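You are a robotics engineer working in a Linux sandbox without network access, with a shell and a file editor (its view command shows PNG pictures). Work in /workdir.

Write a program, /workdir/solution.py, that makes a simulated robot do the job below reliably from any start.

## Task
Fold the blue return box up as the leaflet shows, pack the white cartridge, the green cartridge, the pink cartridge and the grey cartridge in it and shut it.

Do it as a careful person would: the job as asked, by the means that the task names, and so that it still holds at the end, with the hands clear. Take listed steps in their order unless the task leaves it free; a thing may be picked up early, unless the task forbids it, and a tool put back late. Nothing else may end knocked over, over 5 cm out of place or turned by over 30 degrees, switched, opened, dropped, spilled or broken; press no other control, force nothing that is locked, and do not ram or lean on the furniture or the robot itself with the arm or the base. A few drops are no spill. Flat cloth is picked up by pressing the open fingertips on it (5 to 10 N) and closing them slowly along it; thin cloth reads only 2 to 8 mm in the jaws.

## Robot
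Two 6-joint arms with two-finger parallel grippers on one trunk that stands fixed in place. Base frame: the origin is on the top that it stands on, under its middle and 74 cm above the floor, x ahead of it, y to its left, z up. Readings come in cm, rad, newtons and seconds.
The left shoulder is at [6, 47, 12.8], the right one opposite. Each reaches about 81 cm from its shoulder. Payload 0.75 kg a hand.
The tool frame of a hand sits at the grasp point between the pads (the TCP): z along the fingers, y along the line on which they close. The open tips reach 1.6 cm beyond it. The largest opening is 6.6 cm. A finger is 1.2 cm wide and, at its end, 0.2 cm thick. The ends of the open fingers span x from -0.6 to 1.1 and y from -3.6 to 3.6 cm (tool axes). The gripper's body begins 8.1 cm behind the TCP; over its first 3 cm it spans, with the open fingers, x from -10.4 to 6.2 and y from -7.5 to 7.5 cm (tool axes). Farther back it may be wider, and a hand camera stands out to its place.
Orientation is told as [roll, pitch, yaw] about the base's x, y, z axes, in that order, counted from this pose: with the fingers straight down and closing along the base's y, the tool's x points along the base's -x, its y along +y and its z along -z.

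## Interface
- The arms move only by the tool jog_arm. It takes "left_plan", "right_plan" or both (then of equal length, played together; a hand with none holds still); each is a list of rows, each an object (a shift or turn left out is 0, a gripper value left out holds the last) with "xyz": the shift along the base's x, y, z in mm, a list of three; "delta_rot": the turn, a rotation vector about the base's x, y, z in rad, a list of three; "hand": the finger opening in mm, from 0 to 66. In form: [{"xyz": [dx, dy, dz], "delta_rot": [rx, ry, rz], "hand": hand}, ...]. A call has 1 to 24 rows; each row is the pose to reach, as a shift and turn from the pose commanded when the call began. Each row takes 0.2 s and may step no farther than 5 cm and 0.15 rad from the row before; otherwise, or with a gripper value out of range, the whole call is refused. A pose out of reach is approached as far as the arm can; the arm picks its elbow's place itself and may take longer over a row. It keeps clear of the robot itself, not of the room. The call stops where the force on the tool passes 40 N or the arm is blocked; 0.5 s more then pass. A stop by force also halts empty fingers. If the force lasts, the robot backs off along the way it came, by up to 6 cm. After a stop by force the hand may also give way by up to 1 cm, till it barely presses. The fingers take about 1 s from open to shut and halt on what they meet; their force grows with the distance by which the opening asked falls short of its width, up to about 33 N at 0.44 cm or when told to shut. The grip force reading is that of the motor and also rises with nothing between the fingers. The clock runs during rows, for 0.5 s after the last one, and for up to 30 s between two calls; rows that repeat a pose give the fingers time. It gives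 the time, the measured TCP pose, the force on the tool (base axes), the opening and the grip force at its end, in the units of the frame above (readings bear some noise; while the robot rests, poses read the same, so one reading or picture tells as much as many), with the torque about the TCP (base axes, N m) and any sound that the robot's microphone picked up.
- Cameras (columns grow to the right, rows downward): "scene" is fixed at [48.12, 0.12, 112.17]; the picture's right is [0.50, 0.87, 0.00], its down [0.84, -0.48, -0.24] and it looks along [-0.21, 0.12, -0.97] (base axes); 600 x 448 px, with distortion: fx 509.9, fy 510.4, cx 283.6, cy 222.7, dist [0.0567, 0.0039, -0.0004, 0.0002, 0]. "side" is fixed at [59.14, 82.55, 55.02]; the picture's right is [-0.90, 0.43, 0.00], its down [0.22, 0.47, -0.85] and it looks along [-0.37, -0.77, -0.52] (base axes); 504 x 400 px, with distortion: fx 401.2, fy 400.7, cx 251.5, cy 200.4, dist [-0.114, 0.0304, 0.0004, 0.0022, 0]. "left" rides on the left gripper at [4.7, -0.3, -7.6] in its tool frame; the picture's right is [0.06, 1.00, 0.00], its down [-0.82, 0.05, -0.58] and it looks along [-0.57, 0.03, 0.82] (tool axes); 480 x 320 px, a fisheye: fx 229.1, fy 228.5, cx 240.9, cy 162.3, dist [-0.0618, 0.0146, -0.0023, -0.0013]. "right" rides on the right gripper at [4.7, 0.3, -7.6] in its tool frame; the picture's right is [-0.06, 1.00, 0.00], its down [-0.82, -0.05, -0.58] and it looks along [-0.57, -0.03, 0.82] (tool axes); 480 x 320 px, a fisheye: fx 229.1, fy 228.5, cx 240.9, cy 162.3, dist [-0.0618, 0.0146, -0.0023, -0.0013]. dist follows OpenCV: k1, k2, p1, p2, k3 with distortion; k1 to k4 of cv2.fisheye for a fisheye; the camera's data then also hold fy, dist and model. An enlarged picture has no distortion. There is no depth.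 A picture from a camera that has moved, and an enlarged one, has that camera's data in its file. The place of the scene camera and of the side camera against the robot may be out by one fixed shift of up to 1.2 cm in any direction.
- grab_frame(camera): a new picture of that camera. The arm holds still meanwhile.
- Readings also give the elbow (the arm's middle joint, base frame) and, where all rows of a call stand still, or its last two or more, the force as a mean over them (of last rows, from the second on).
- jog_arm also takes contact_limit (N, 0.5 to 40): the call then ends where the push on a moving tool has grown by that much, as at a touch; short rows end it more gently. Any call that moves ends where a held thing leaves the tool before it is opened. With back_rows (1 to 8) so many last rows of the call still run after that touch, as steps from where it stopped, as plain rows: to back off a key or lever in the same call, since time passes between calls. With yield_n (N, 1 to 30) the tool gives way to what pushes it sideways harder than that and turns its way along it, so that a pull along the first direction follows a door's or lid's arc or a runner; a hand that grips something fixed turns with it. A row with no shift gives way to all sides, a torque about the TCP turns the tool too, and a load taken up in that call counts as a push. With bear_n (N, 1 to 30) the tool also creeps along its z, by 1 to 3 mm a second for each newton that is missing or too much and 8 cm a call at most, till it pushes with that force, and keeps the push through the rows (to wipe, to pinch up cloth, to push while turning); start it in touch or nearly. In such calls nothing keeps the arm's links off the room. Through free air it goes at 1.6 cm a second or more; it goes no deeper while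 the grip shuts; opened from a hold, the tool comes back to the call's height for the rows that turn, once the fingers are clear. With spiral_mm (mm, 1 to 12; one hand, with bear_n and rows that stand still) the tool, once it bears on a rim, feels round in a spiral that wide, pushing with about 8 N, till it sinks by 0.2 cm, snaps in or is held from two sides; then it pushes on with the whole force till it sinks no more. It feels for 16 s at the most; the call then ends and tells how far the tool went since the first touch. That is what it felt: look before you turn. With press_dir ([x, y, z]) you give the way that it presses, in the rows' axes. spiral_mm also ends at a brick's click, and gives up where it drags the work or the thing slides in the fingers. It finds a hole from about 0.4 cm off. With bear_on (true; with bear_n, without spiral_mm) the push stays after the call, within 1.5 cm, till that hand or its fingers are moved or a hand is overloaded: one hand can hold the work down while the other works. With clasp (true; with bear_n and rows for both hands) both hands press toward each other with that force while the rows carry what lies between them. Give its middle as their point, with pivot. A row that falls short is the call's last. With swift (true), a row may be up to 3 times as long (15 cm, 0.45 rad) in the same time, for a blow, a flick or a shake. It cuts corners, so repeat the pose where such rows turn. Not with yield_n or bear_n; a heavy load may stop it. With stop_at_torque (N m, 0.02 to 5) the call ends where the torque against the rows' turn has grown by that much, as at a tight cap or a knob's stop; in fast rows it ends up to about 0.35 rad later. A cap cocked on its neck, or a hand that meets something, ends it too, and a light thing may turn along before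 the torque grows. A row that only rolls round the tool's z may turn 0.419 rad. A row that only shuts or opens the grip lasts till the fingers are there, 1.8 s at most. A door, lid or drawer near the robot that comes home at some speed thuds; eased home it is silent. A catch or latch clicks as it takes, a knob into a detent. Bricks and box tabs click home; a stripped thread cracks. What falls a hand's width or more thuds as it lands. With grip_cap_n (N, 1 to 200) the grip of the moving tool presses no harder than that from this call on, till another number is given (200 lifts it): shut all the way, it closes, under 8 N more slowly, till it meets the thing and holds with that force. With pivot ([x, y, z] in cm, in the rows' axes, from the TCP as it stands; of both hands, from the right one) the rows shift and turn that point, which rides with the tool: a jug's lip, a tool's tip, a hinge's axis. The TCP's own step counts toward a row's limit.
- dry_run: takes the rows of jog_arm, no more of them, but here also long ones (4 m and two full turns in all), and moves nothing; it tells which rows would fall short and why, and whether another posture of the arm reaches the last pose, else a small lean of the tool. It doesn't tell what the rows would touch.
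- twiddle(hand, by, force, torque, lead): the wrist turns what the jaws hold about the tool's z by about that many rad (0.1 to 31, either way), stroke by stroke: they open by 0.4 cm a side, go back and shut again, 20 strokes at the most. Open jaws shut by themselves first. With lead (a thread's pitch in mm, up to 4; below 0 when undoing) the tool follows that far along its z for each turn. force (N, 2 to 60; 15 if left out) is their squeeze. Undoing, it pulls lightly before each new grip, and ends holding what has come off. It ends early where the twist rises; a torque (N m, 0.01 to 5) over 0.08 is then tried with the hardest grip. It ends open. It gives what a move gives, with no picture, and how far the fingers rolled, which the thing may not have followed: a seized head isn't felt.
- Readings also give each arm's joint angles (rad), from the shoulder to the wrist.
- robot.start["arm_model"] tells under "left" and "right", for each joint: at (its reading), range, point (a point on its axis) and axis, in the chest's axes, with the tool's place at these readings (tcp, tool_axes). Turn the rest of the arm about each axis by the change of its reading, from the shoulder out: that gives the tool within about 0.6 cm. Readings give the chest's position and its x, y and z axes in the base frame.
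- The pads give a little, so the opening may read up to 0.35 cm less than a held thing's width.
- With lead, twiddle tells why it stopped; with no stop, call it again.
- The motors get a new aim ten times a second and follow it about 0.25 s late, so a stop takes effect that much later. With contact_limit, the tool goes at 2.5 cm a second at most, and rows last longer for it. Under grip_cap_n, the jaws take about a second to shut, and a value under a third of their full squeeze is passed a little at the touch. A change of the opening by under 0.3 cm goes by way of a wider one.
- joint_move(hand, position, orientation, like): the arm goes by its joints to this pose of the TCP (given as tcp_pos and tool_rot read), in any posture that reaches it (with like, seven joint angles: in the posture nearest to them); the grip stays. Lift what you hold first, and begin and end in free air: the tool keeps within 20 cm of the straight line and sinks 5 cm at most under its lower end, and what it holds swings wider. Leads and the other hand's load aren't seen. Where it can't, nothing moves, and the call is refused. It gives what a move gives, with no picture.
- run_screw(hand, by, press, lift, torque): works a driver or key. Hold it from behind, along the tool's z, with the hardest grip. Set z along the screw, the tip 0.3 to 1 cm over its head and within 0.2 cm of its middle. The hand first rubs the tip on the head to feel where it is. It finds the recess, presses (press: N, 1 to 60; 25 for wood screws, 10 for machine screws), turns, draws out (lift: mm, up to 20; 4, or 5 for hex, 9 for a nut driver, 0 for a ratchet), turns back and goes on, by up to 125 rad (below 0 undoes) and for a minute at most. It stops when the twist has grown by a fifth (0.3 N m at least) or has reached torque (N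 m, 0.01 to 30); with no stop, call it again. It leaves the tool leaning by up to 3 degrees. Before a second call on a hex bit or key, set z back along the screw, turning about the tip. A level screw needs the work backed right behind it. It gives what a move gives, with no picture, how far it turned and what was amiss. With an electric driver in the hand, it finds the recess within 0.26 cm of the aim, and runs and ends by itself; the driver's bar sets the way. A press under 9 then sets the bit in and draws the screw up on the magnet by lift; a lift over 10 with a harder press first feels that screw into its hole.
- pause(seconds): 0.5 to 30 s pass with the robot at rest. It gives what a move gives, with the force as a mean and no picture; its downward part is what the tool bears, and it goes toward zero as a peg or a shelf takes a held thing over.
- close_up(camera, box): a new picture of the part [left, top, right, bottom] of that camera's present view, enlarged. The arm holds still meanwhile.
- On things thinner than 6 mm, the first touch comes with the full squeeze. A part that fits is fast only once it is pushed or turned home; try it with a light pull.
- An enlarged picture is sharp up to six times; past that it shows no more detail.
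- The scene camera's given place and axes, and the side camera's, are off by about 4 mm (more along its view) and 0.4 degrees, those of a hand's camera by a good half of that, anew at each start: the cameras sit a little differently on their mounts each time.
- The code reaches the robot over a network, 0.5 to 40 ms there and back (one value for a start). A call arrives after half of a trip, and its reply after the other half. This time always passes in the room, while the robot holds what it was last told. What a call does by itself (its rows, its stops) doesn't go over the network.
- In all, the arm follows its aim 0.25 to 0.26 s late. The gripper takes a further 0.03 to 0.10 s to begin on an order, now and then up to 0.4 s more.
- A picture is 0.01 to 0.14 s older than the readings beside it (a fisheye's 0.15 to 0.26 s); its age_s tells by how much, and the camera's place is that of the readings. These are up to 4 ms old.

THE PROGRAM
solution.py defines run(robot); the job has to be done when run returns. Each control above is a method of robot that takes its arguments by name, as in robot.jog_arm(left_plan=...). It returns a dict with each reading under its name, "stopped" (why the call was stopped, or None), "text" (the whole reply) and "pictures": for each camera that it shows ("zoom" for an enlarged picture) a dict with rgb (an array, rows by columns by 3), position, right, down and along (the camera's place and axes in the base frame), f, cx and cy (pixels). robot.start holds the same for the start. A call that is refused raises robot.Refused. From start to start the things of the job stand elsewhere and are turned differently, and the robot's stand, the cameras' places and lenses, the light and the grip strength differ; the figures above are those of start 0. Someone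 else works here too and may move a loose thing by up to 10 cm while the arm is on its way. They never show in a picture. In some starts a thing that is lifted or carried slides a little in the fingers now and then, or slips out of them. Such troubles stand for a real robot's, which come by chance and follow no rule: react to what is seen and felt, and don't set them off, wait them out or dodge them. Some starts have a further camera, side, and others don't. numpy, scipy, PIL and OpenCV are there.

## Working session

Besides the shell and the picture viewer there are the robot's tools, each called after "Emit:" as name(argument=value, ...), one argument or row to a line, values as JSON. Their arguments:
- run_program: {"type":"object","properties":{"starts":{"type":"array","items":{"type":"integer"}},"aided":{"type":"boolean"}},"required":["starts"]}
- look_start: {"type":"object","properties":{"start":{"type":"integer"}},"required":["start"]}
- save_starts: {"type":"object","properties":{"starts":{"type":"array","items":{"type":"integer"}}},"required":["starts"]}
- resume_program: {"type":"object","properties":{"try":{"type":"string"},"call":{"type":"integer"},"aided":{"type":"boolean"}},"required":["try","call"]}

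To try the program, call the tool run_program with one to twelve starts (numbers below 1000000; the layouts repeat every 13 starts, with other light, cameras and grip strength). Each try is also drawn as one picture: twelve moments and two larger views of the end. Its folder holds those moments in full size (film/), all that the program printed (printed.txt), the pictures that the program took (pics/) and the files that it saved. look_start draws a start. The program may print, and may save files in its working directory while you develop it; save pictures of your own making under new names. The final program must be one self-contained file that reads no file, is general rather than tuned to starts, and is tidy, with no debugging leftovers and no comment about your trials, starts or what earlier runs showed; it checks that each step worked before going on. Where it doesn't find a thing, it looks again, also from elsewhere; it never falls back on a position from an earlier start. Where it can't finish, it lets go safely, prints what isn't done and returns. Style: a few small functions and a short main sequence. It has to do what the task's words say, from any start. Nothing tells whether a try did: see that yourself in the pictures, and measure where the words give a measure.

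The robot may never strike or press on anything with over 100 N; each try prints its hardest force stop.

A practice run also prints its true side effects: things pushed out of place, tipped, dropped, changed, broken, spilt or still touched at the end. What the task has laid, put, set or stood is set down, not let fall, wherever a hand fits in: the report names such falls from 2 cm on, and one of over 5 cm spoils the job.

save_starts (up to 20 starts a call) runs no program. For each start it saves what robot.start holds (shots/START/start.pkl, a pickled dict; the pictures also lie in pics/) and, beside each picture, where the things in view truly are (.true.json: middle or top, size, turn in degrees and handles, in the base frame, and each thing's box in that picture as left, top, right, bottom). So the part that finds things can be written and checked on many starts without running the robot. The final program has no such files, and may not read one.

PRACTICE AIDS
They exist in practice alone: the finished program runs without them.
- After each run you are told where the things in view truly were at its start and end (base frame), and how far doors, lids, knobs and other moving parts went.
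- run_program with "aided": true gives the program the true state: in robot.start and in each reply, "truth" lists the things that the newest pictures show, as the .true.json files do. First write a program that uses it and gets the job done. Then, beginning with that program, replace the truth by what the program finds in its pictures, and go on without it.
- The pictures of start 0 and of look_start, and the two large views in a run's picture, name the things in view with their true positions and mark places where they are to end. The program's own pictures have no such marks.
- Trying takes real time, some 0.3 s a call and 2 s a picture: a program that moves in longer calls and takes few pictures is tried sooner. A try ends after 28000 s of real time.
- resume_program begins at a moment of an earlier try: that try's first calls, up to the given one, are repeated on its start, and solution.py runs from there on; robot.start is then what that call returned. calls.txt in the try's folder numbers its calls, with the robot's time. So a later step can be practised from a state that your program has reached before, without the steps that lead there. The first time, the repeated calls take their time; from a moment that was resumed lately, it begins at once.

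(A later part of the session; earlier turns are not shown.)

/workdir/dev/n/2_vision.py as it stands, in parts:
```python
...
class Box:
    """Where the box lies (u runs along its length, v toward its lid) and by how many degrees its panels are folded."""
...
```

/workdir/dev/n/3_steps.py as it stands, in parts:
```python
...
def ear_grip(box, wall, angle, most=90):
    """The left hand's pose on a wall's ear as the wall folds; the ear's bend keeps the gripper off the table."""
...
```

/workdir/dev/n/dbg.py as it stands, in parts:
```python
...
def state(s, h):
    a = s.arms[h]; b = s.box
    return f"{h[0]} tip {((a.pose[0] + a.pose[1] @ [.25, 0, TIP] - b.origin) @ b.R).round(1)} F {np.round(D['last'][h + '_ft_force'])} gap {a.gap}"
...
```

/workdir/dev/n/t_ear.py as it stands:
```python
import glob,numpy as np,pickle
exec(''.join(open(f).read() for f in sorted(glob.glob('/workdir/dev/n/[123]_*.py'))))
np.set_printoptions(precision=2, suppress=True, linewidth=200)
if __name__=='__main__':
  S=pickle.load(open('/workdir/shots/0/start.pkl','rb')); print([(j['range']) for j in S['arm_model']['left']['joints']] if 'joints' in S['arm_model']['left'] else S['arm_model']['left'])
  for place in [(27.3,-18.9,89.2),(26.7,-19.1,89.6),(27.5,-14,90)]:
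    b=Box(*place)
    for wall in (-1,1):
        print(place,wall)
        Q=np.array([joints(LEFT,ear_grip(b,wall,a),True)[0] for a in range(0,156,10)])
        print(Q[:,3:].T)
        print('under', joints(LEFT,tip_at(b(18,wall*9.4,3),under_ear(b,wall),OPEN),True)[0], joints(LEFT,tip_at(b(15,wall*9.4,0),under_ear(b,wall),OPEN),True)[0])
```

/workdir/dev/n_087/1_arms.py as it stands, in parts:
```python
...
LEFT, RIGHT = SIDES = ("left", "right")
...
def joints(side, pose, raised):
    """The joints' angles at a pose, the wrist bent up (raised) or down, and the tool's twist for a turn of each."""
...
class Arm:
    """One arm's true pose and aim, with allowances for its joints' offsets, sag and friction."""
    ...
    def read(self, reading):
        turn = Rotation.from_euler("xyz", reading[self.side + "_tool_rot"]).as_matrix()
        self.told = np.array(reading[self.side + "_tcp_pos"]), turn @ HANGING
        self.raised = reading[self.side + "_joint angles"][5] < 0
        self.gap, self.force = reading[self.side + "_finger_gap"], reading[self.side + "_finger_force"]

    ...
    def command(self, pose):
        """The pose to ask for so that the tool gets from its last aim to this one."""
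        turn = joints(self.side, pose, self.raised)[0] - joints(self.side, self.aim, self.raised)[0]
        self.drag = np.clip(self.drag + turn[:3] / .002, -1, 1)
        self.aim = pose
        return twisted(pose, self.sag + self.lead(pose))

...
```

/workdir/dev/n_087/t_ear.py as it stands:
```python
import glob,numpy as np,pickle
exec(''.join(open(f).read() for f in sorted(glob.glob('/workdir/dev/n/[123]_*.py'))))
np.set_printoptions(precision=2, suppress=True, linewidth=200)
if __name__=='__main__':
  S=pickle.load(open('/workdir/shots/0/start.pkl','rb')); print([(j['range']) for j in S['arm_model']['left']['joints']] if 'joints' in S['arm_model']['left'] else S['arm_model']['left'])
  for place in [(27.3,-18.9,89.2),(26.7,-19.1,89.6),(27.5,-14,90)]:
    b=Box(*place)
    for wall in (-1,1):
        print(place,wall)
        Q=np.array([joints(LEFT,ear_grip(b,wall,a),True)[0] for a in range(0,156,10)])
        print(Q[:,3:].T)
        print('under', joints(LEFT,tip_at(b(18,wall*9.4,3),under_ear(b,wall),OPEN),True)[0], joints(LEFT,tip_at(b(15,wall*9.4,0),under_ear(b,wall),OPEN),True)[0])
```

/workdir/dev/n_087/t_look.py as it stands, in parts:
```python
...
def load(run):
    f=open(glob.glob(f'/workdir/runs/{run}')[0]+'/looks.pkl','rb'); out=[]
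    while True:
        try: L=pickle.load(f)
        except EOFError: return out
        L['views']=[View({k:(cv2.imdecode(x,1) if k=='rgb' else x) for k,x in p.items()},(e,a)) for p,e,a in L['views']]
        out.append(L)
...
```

```bash
cd /workdir; for s in 16 17 18 24 25; do echo "=== $s"; dev/n/lg.sh 089_start$s | sed -n '/>> shut/,$p' | grep -v ">> \(shut\|press_end\)" | grep -v "grip " | cut -c1-130 | head -24; done
```

```text
=== 16
729 >> tuck_in[] t 943
734 >> fold_tuck['.'] t 951
742 lag [-0.1 -0.1 1.9] r tip [6 -3.3 15.2] F [16 17 10] gap 0.01
747 look lr [25.2 -3.2 89.7] err [0.1 0.9 -0.3] tilt 3 MOVED 3.1 L=39/44 w+=170/172 T=55/64
761 look lr [25.8 -3.4 85.1] err [0 0.7 0.1] L=39/40 T=95/93
762 lag [-0.2 1 -0.8] l tip [6.6 -1.4 12.1] F [-13 6 4] gap 0.61
763 lag [-0.3 1 -0.7] l tip [6.5 -1.8 11.6] F [-13 7 6] gap 0.61
764 lag [-0.2 1.1 -0.7] l tip [6.6 -2.1 11.2] F [-12 5 5] gap 0.61
765 lag [-0.3 1.1 -0.6] l tip [6.7 -3.1 8.9] F [-13 5 8] gap 0.64
767 >> leave_lid[] t 1007
769 look [26.8 -3.5 80.5] L=77/74 T=100/102
782 bear 7 r tip [-9.3 -4 6.7] F [-3 -2 9] gap 0.01
783 lag [-0 0.5 -1] l tip [14.7 -2.3 7.9] F [9 -7 -6] gap 1.98
790 look lr [26.8 -3.5 80] L=76 w+=92/103
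790 >> press_lid[] t 1032
792 look [26.8 -3.4 79.9] err [0.1 0.3 -0.1]
802 bear 8 r tip [0.1 -4.4 6.5] F [2 -1 13] gap 0.01
808 look rl [26.8 -3.5 79.9] L=90 T=90
=== 17
741 >> tuck_in[] t 965
746 >> fold_tuck['.'] t 972
749 lag [0.2 0 -1.2] r tip [6.1 -0.5 20.5] F [2 3 7] gap 0.0
753 lag [-0.2 -0.3 1.1] r tip [5.8 -4.1 14.4] F [20 18 7] gap 0.0
758 look lr [27.2 -3.5 86.9] err [0.2 -0.4 -0.1] L=33/41 w+=170/172 T=84/86
762 lag [-0.3 1.1 1.4] l tip [7.4 -3 11] F [-16 10 26] gap 0.55
764 lag [-0.4 0.6 1.9] l tip [7.3 -3.7 10.9] F [-13 5 26] gap 0.55
764 >> leave_lid[] t 1003
766 look [27.6 -3.1 87.1] SUP 81.0 L=71/76 F=90/85 T=100/58
777 bear 7 r tip [-9.3 -3.9 6.7] F [-1 -3 10] gap 0.0
778 lag [0.2 0.6 -1.1] l tip [14.9 -2.8 7.7] F [9 -7 -7] gap 2.0
779 lag [0.1 0.5 -1.1] l tip [19.7 -2.9 12.7] F [10 -5 -5] gap 2.0
785 look lr [27.5 -3.2 86.9] L=44 w+=92/103
785 FAILED leave_lid the tuck flap has not gone in
785 FAILED shut the tuck flap has not gone in
787 lag [0.1 0.7 -0.7] l tip [20.1 -2.1 12] F [-2 1 -0] gap 4.53
=== 18
757 >> tuck_in[] t 982
762 >> fold_tuck['.'] t 990
765 lag [0.1 0.1 -1.3] r tip [6.1 0.4 20.4] F [-3 -4 2] gap 0.0
774 look lr [25.9 -3.6 85.4] err [-0.2 0.3 -0.6] MOVED 2.6 B=85/90 L=41/38 w+=170/172 T=95/97
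777 lag [-0.1 1 -0.4] l tip [7.4 -2.2 11.4] F [-11 4 8] gap 0.51
778 lag [-0.2 1.1 -0.5] l tip [7.4 -3.1 9] F [-12 3 10] gap 0.51
780 lag [-0.1 0.9 -0.5] l tip [7.5 -3.5 8.5] F [-10 6 9] gap 0.51
780 >> leave_lid[] t 1021
782 look [26 -3.3 85.5] err [-0.2 0.4 -0.5] L=79/77 T=100/100
794 bear 7 r tip [-9.4 -3.8 6.8] F [-1 -2 10] gap 0.0
795 lag [-0.1 0.7 -0.9] l tip [14.6 -1.8 7.9] F [9 -8 -7] gap 1.98
796 lag [-0 0.6 -0.8] l tip [19.6 -1.9 13] F [11 -7 -5] gap 1.98
802 look lr [25.6 -3.6 87] L=76 w+=92/103
802 >> press_lid[] t 1045
804 look [25.6 -3.5 87] err [-0.2 0.3 0]
812 bear 8 r tip [0 -3.9 6.6] F [0 -2 11] gap 0.0
818 look rl [25.7 -3.5 87] err [-0.2 0.3 0] L=87 T=90
818 FAILED press_lid the lid does not stay down
818 >> press_lid[] t 1064
820 look [25.6 -3.5 87.1] err [-0.2 0.3 0.1] L=87/92 T=90/87
824 look r [25.7 -3.5 87] err [-0.2 0.3 -0]
826 bear 8 r tip [0.1 -3.9 6.6] F [-3 -3 11] gap 0.0
832 look rl [25.7 -3.4 86.9] err [-0.2 0.3 -0.1] L=88
832 FAILED press_lid the lid does not stay down
=== 24
689 >> tuck_in[] t 916
694 >> fold_tuck['.'] t 924
701 lag [-0.3 -0.3 1.2] r tip [5.7 -3.8 14.5] F [17 15 7] gap 0.03
706 look lr [25.2 -3.9 86.2] err [-0.5 -0.5 0.2] MOVED 3.0 L=35/45 w+=170/172 T=68/67
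709 lag [-0.3 0.2 1] r tip [6.3 -2.6 21.9] F [7 7 4] gap 0.03
710 lag [0.1 -0.1 -1] r tip [6.6 -2.9 19.8] F [-5 -6 0] gap 0.03
715 lag [-0.4 -0.5 0.7] r tip [6.3 -6.6 14] F [19 15 6] gap 0.03
720 look lr [25.1 -3.9 85.4] err [-0.6 -0.5 0.4] T=74/73
721 lag [-0.2 1.1 -1.1] l tip [7.8 -2.5 11.7] F [-13 5 3] gap 0.68
721 lag [-0.4 -0.3 0.9] r tip [6.7 -6.9 9.9] F [0 -3 6] gap 0.03
722 lag [-0.3 1.2 -0.9] l tip [7.7 -2.8 11.3] F [-14 5 5] gap 0.66
723 lag [-0.4 1.2 -0.9] l tip [7.7 -3.1 11] F [-13 4 6] gap 0.63
724 lag [-0.4 1.3 -0.7] l tip [7.7 -4.1 8.7] F [-13 4 7] gap 0.59
726 >> leave_lid[] t 977
728 look [25.9 -4.3 84.4] err [-0.5 -0.9 0.4] L=73/76 T=100/100
735 look r [26.1 -3.4 84.2] err [-0.5 -0.1 0.2]
739 bear 7 r tip [-9.4 -4 6.7] F [-1 -2 9] gap 0.03
740 lag [-0.1 0.6 -1.3] l tip [14.6 -2.5 7.6] F [9 -6 -8] gap 2.05
741 lag [-0.1 0.6 -1.1] l tip [19.6 -2.6 12.7] F [10 -5 -5] gap 2.05
747 look lr [26 -3.3 83.9] err [-0.4 0.1 -0.1] L=74 w+=92/103
747 >> press_lid[] t 1000
749 look [26.1 -2.6 83.9] err [-0.4 0.7 -0.1]
753 look r [26 -3.6 84.1] err [-0.5 -0.2 0.1]
755 bear 8 r tip [0.1 -4.3 6.5] F [-1 -1 12] gap 0.03
=== 25
714 >> tuck_in[] t 911
719 >> fold_tuck['.'] t 919
731 look lr [26.3 -3.5 85.3] MOVED 2.3 L=41/39 w+=170/172 T=97/100
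737 >> leave_lid[] t 950
739 look [26.1 -3.7 84.9] err [-0.1 -0.5 -0.1] L=79/76 T=100/101
747 look r [26.2 -3.2 84.9] 
751 bear 7 r tip [-9.3 -4.1 6.8] F [0 -2 10] gap 0.02
752 lag [-0 0.5 -1] l tip [14.6 -2 7.8] F [8 -7 -7] gap 1.98
753 lag [-0.1 0.5 -1] l tip [19.6 -2 12.9] F [9 -5 -5] gap 1.98
759 look lr [25.8 -3.5 86.1] L=74 w+=92/103
759 >> press_lid[] t 974
761 look [25.8 -3.1 86.3] err [-0 0.3 0.3]
768 look r [25.8 -3.6 86.2] 
770 bear 8 r tip [0.1 -4.3 6.6] F [2 0 12] gap 0.02
776 look rl [25.8 -3.4 86.2] L=88 T=90
776 FAILED press_lid the lid does not stay down
776 >> press_lid[] t 995
778 look [25.9 -3.1 86.1] err [0 0.3 0.1] L=88/91 T=90/88
783 look r [25.9 -3.1 86.1] err [0 0.3 0.1]
785 bear 8 r tip [0.1 -3.9 6.6] F [-2 -3 12] gap 0.02
791 FAILED press_lid the lid does not stay down
791 >> press_lid[] t 1012
793 look [25.9 -2.7 86] err [0 0.6 -0]
801 look r [25.9 -3 86.1] err [-0 0.3 0.1]
```

```bash
cd /workdir/dev/n; cat > t_ear3.py <<'E'
exec(open('t_ear.py').read().split("if __name__")[0])
for run in ('089_start19','089_start16','089_start22'):
    S=pickle.load(open(f'/workdir/runs/{run}/state.pkl','rb'))
    log=open(f'/workdir/runs/{run}/log.txt').read().split('\n')
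    n=[int(l.split()[0]) for l in log if 'grip 0.0 l tip' in l][1]
    k=max(x for x in S if x<=n); st=S[k]
    a=Arm.__new__(Arm); vars(a).update(st['arms'][LEFT]); b=Box(*st['box'][0])
    print(run,n,k,b.place,'err',a.errors[:9].round(3),'sag',a.sag,'told q',joints(LEFT,a.told,True)[0])
    Q=np.array([joints(LEFT,a.command(ear_grip(b,-1,x)),True)[0] for x in np.arange(0,41,2.5)]); print(Q[:,3:].T)
E
python3 t_ear3.py; grep -n "joint angles" /workdir/runs/089_start19/calls.txt | head -3; sed -n 149,152p /workdir/runs/089_start19/calls.txt | cut -c1-300
```

```text
089_start19 150 150 [ 27.55 -19.64  89.52] err [-0.03 -0.01 -0.01  0.11  0.01 -0.04 -0.43  0.52 -0.24] sag [ 0.16 -0.23  1.58 -0.03 -0.02 -0.  ] told q [ 0.97  0.71  1.51 -1.76 -0.25  2.88]
[[-1.76 -1.56 -1.34 -1.11 -0.91 -0.75 -0.6  -0.46 -0.33 -0.21 -0.1   0.    0.09  0.1   0.11  0.14  0.16]
 [-0.25 -0.23 -0.22 -0.23 -0.24 -0.24 -0.25 -0.26 -0.28 -0.29 -0.31 -0.34 -0.36 -0.36 -0.35 -0.34 -0.33]
 [ 2.88  2.66  2.41  2.16  1.93  1.75  1.57  1.4   1.25  1.1   0.96  0.84  0.72  0.68  0.63  0.58  0.52]]
089_start16 153 153 [ 27.56 -19.54  88.02] err [-0.01  0.    0.    0.03 -0.05  0.01 -0.95 -0.12  0.18] sag [ 0.06 -0.35  2.08 -0.03 -0.03  0.01] told q [ 0.93  0.72  1.48 -1.72 -0.25  2.83]
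[[-1.66 -1.48 -1.27 -1.06 -0.88 -0.74 -0.59 -0.46 -0.34 -0.22 -0.11 -0.01  0.08  0.09  0.1   0.12  0.15]
 [-0.24 -0.22 -0.21 -0.21 -0.23 -0.23 -0.23 -0.24 -0.26 -0.27 -0.29 -0.31 -0.33 -0.33 -0.32 -0.31 -0.3 ]
 [ 2.78  2.57  2.34  2.1   1.89  1.72  1.56  1.4   1.25  1.1   0.96  0.84  0.73  0.68  0.64  0.59  0.53]]
089_start22 128 128 [ 26.9  -18.65  88.47] err [-0.    0.   -0.01  0.02 -0.01 -0.    0.12 -0.43 -0.1 ] sag [ 0.11 -0.2   1.29 -0.02 -0.02 -0.  ] told q [ 0.94  0.66  1.61 -1.55 -0.28  2.7 ]
[[-1.54 -1.35 -1.14 -0.95 -0.77 -0.64 -0.51 -0.39 -0.28 -0.17 -0.07  0.03  0.11  0.12  0.13  0.15  0.17]
 [-0.28 -0.26 -0.26 -0.27 -0.29 -0.29 -0.3  -0.31 -0.33 -0.34 -0.36 -0.38 -0.41 -0.4  -0.39 -0.38 -0.38]
 [ 2.68  2.47  2.24  2.02  1.82  1.67  1.51  1.36  1.23  1.09  0.96  0.84  0.74  0.7   0.65  0.6   0.54]]
149 199.7 s jog_arm
150 201.4 s jog_arm
151 204.7 s jog_arm
152 206.8 s jog_arm
```

```bash
cd /workdir/dev/n; wc -l *.py *.sh; cat 1_arms.py
```

```text
  274 1_arms.py
  348 2_vision.py
  700 3_steps.py
   15 4_main.py
  108 dbg.py
   10 ed.py
   23 t_cal.py
   12 t_ear.py
   14 t_ear2.py
    9 t_ear3.py
   11 t_l2.py
   32 t_look.py
   20 t_m2.py
   20 t_meas.py
   19 lg.sh
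   19 mk.sh
    3 sum.sh
 1637 total
"""Folds the blue return box, packs the four cartridges in it and shuts it. Lengths are in cm."""
import re
from collections import namedtuple
from functools import cached_property, partial
from itertools import compress, product, starmap

import cv2
import numpy as np
from scipy.ndimage import maximum_filter1d
from scipy.optimize import least_squares
from scipy.spatial.transform import Rotation

X, Y, Z = np.eye(3)
DOWN = [0, 0, -1]
LEFT, RIGHT = SIDES = ("left", "right")
SHOULDER = {LEFT: np.array([6, 47, 12.8]), RIGHT: np.array([6, -47, 12.8])}
UPPER_ARM, FOREARM, WRIST, ELBOW_CRANK = 30.6, 30.0, 20.0, .1974
GIVE = 6e-5  # how far an arm gives, per newton and squared reach
TIP, OPEN = 1.6, 6.6
HANGING = np.diag([-1., 1, -1])


class Failed(Exception):
    """A step did not come off."""


def check(condition, trouble):
    if not condition:
        raise Failed(trouble)


# ---------------------------------------------------------------- poses: (position, tool axes)

def unit(v):
    return np.asarray(v, float) / (np.linalg.norm(v, axis=-1, keepdims=True) + 1e-12)


def rot(v):
    return Rotation.from_rotvec(v).as_matrix()


def rotvec(R):
    return Rotation.from_matrix(R).as_rotvec()


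def slope(toward, degrees):
    """The direction that dips by so many degrees below a level one."""
    return np.cos(np.radians(degrees)) * toward - np.sin(np.radians(degrees)) * Z


def aimed(along, mount):
    """Tool axes with the fingers along the first direction and the gripper's bulky side toward the second."""
    z = unit(along)
    x = -unit(mount - z * (z @ mount))
    return np.column_stack([x, np.cross(z, x), z])


def tip_at(point, R, gap=0., finger=-Z):
    """The pose that puts a fingertip (the one on the given side, by default the lower) on a point."""
    side = np.sign(np.round(R[:, 1] @ finger, 1))
    return point - R @ [.25, side * gap / 2, TIP], R


def shifted(pose, by):
    return pose[0] + by, pose[1]


def backed(pose, by):
    return shifted(pose, -by * pose[1][:, 2])


def twisted(pose, twist):
    return pose[0] + twist[:3], rot(twist[3:]) @ pose[1]


def between(a, b):
    """The twist that leads from one pose to another."""
    return np.r_[b[0] - a[0], rotvec(b[1] @ a[1].T)]


def line(a, b, step=3., rows=1):
    """Poses from a (left out) to b."""
    twist = between(a, b)
    count = int(np.ceil(max(rows, np.linalg.norm(twist[:3]) / step, np.linalg.norm(twist[3:]) / .1)))
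    return [twisted(a, twist * k / count) for k in range(1, count + 1)]


# ---------------------------------------------------------------- the arms

def joints(side, pose, raised):
    """The joints' angles at a pose, the wrist bent up (raised) or down, and the tool's twist for a turn of each."""
    p, R = pose
    shoulder, wrist = SHOULDER[side], p - WRIST * R[:, 2]
    d = wrist - shoulder
    out = unit([d[0], d[1], 0])
    far = min(np.linalg.norm(d), UPPER_ARM + FOREARM - .01)
    lift = np.arctan2(d[2], d @ out) + np.arccos((UPPER_ARM**2 + far**2 - FOREARM**2) / (2 * UPPER_ARM * far))
    bend = np.arccos((UPPER_ARM**2 + FOREARM**2 - far**2) / (2 * UPPER_ARM * FOREARM))
    elbow = shoulder + UPPER_ARM * (np.cos(lift) * out + np.sin(lift) * Z)
    along, across = -np.cos(lift + bend) * out - np.sin(lift + bend) * Z, np.cross(Z, out)
    below, way, mirror = np.cross(across, along), -1 if raised else 1, -1 if side == LEFT else 1
    pitch = way * np.arccos(np.clip(R[:, 2] @ along, -1, 1))
    swivel = np.arctan2(way * R[:, 2] @ across, way * R[:, 2] @ below)
    x = rot(along * swivel) @ rot(across * pitch) @ below
    roll = np.arctan2(np.cross(x, R[:, 0]) @ R[:, 2], x @ R[:, 0])
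    angles = [mirror * np.arctan2(d[1], d[0]), np.pi / 2 - lift - ELBOW_CRANK, np.pi - bend + ELBOW_CRANK,
              mirror * swivel, pitch, mirror * roll]
    axes = np.array([mirror * Z, across, across, mirror * along, rot(along * swivel) @ across, mirror * R[:, 2]])
    points = np.array([shoulder, shoulder, elbow, wrist, wrist, wrist])
    return np.array(angles), np.hstack([np.cross(axes, p - points), axes]).T


class Arm:
    """One arm's true pose and aim, with allowances for its joints' offsets, sag and friction."""

    def __init__(self, side, reading):
        self.side = side
        self.errors = np.zeros(15)  # six joints' offsets, the shift of its foot, the shift and turn of its camera
        self.sag, self.drag, self.adrift = np.zeros(6), np.zeros(3), False
        self.read(reading)
        self.aim = self.sent = self.pose

    def read(self, reading):
        turn = Rotation.from_euler("xyz", reading[self.side + "_tool_rot"]).as_matrix()
        self.told = np.array(reading[self.side + "_tcp_pos"]), turn @ HANGING
        self.raised = reading[self.side + "_joint angles"][5] < 0
        self.gap, self.force = reading[self.side + "_finger_gap"], reading[self.side + "_finger_force"]

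    def error(self, pose, raised):
        """The twist from where the tool is read to where it is."""
        return joints(self.side, pose, raised)[1] @ self.errors[:6] + np.r_[self.errors[6:9], 0, 0, 0]

    @property
    def pose(self):
        return twisted(self.told, self.error(self.told, self.raised))

    @property
    def lag(self):
        return self.pose[0] - self.aim[0]

    def lead(self, pose):
        """The twist by which a command has to lead this pose, apart from the sag."""
        reach = np.linalg.norm((backed(pose, 10)[0] - SHOULDER[self.side])[:2])
        friction = joints(self.side, pose, self.raised)[1][:, :3] @ (self.drag * [.0035, .00033 * reach, .007])
        return friction - self.error(pose, self.raised)

    def command(self, pose):
        """The pose to ask for so that the tool gets from its last aim to this one."""
        turn = joints(self.side, pose, self.raised)[0] - joints(self.side, self.aim, self.raised)[0]
        self.drag = np.clip(self.drag + turn[:3] / .002, -1, 1)
        self.aim = pose
        return twisted(pose, self.sag + self.lead(pose))

    def guess(self, press=0):
        """After the robot has changed its command by itself: aims at the present pose, or below it if it presses."""
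        self.aim = shifted(self.pose, -GIVE * press * np.sum((self.pose[0] - SHOULDER[self.side])[:2]**2) * Z)
        self.sent, self.adrift = self.command(self.aim), True

    def learn(self):
        """In free air: takes the present pose as the aim and keeps what it lags behind the command."""
        if self.adrift:
            self.guess()
        self.aim, self.adrift = self.pose, False
        self.sag = between(self.aim, self.sent) - self.lead(self.aim)

    def rows(self, path):
        """Rows for jog_arm that lead through the poses."""
        rows, start = [], self.sent
        for pose in path:
            step = between(self.sent, self.command(pose))
            excess = max(1, np.linalg.norm(step[:3]) / 4.9, np.linalg.norm(step[3:]) / .148)
            self.sent = twisted(self.sent, step / excess)
            twist = between(start, self.sent)
            rows.append({"xyz": (10 * twist[:3]).tolist(), "delta_rot": twist[3:].tolist()})
        return rows


class Bot:
    """The robot's moves, in true poses."""

    def __init__(self, robot):
        self.robot = robot
        self.arms = {side: Arm(side, robot.start) for side in SIDES}
        self.clicked, self.short = False, False

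    def call(self, name, **args):
        reply = getattr(self.robot, name)(**args)
        if "left_tcp_pos" in reply:
            for arm in self.arms.values():
                arm.read(reply)
            self.clicked |= "click" in reply["text"]
            self.short = "out of reach" in reply["text"]
        return reply

    def play(self, paths, gaps=None, **options):
        """Runs the hands through lists of poses; returns why it ended early, if it did."""
        done, count = 0, max(map(len, paths.values()))
        while done < count:
            part = range(done, min(done + 24, count))
            plans = {side + "_plan": self.arms[side].rows([path[min(k, len(path) - 1)] for k in part])
                     for side, path in paths.items()}
            for side, gap in (gaps or {}).items():
                for row, k in zip(plans[side + "_plan"], part):
                    row["hand"] = 10. * np.broadcast_to(gap, count)[k]
            stopped = self.call("jog_arm", **plans, **options)["stopped"]
            for arm in map(self.arms.get, paths):
                if stopped:
                    arm.sent, arm.aim, arm.adrift = arm.told, arm.pose, False
                elif self.short or "bear_n" in options:
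                    arm.guess(options.get("bear_n", 0))
            if stopped and "held thing left" in stopped:
                done += int(re.search(r"row (\d+)", stopped)[1])
            elif stopped or self.short:
                return stopped or "out of reach"
            else:
                done = part.stop
        return None

    def move(self, side, poses, gap=None, step=3.):
        """Straight lines through the poses."""
        path = [self.arms[side].aim]
        for pose in poses:
            path += line(path[-1], pose, step)
        return self.play({side: path[1:]}, None if gap is None else {side: gap})

    def shift(self, side, *shifts, gap=None, step=3.):
        """Straight lines through shifts from where the hand is."""
        return self.move(side, [shifted(self.arms[side].aim, by) for by in shifts], gap, step)

    def follow(self, side, keys, pose):
        """Runs through the poses given by rows of key values, the last of which is the opening."""
        values = np.concatenate([np.linspace(a, b, 5)[1:] for a, b in zip(keys, keys[1:])])
        return self.play({side: [pose(*value) for value in values]}, {side: values[:, -1]})

    def grip(self, side, gap=0., force=200):
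        self.play({side: [self.arms[side].aim] * 6}, {side: gap}, grip_cap_n=force)
        return self.arms[side].gap

    def bear(self, side, force, rows=7, **options):
        """Lets the hand down on what is under it."""
        return self.play({side: [self.arms[side].aim] * rows}, bear_n=force, press_dir=DOWN, **options)

    def try_swing(self, side, pose, raised=False):
        """By the joints, through free air; returns whether the robot found a way."""
        arm = self.arms[side]
        p, R = goal = twisted(pose, -arm.error(pose, raised))
        before, after = joints(side, arm.told, arm.raised)[0], joints(side, goal, raised)[0]
        try:
            self.call("joint_move", hand=side, position=p.tolist(), like=np.insert(after, 2, 0).tolist(),
                      orientation=Rotation.from_matrix(R @ HANGING).as_euler("xyz").tolist())
        except self.robot.Refused:
            return False
        arm.sent, arm.drag, arm.adrift = goal, np.sign(after - before)[:3], False
        arm.learn()
        return True

    def park(self, side):
        self.try_swing(side, (SHOULDER[side] * [0, .94, 0] + [26, 0, 26], aimed(-Z, X)))

    def swing(self, side, pose, raised=False):
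        if not self.try_swing(side, pose, raised):
            self.park(side)
            check(self.try_swing(side, pose, raised), f"the {side} arm finds no way")

    def settle(self, side):
        """In free air: makes up for what the tool still lacks of its aim."""
        arm = self.arms[side]
        goal = arm.aim
        for _ in range(4):
            arm.learn()
            if np.linalg.norm(goal[0] - arm.pose[0]) < .12 or self.short:
                return
            self.play({side: [goal] * 2})
        arm.learn()
```

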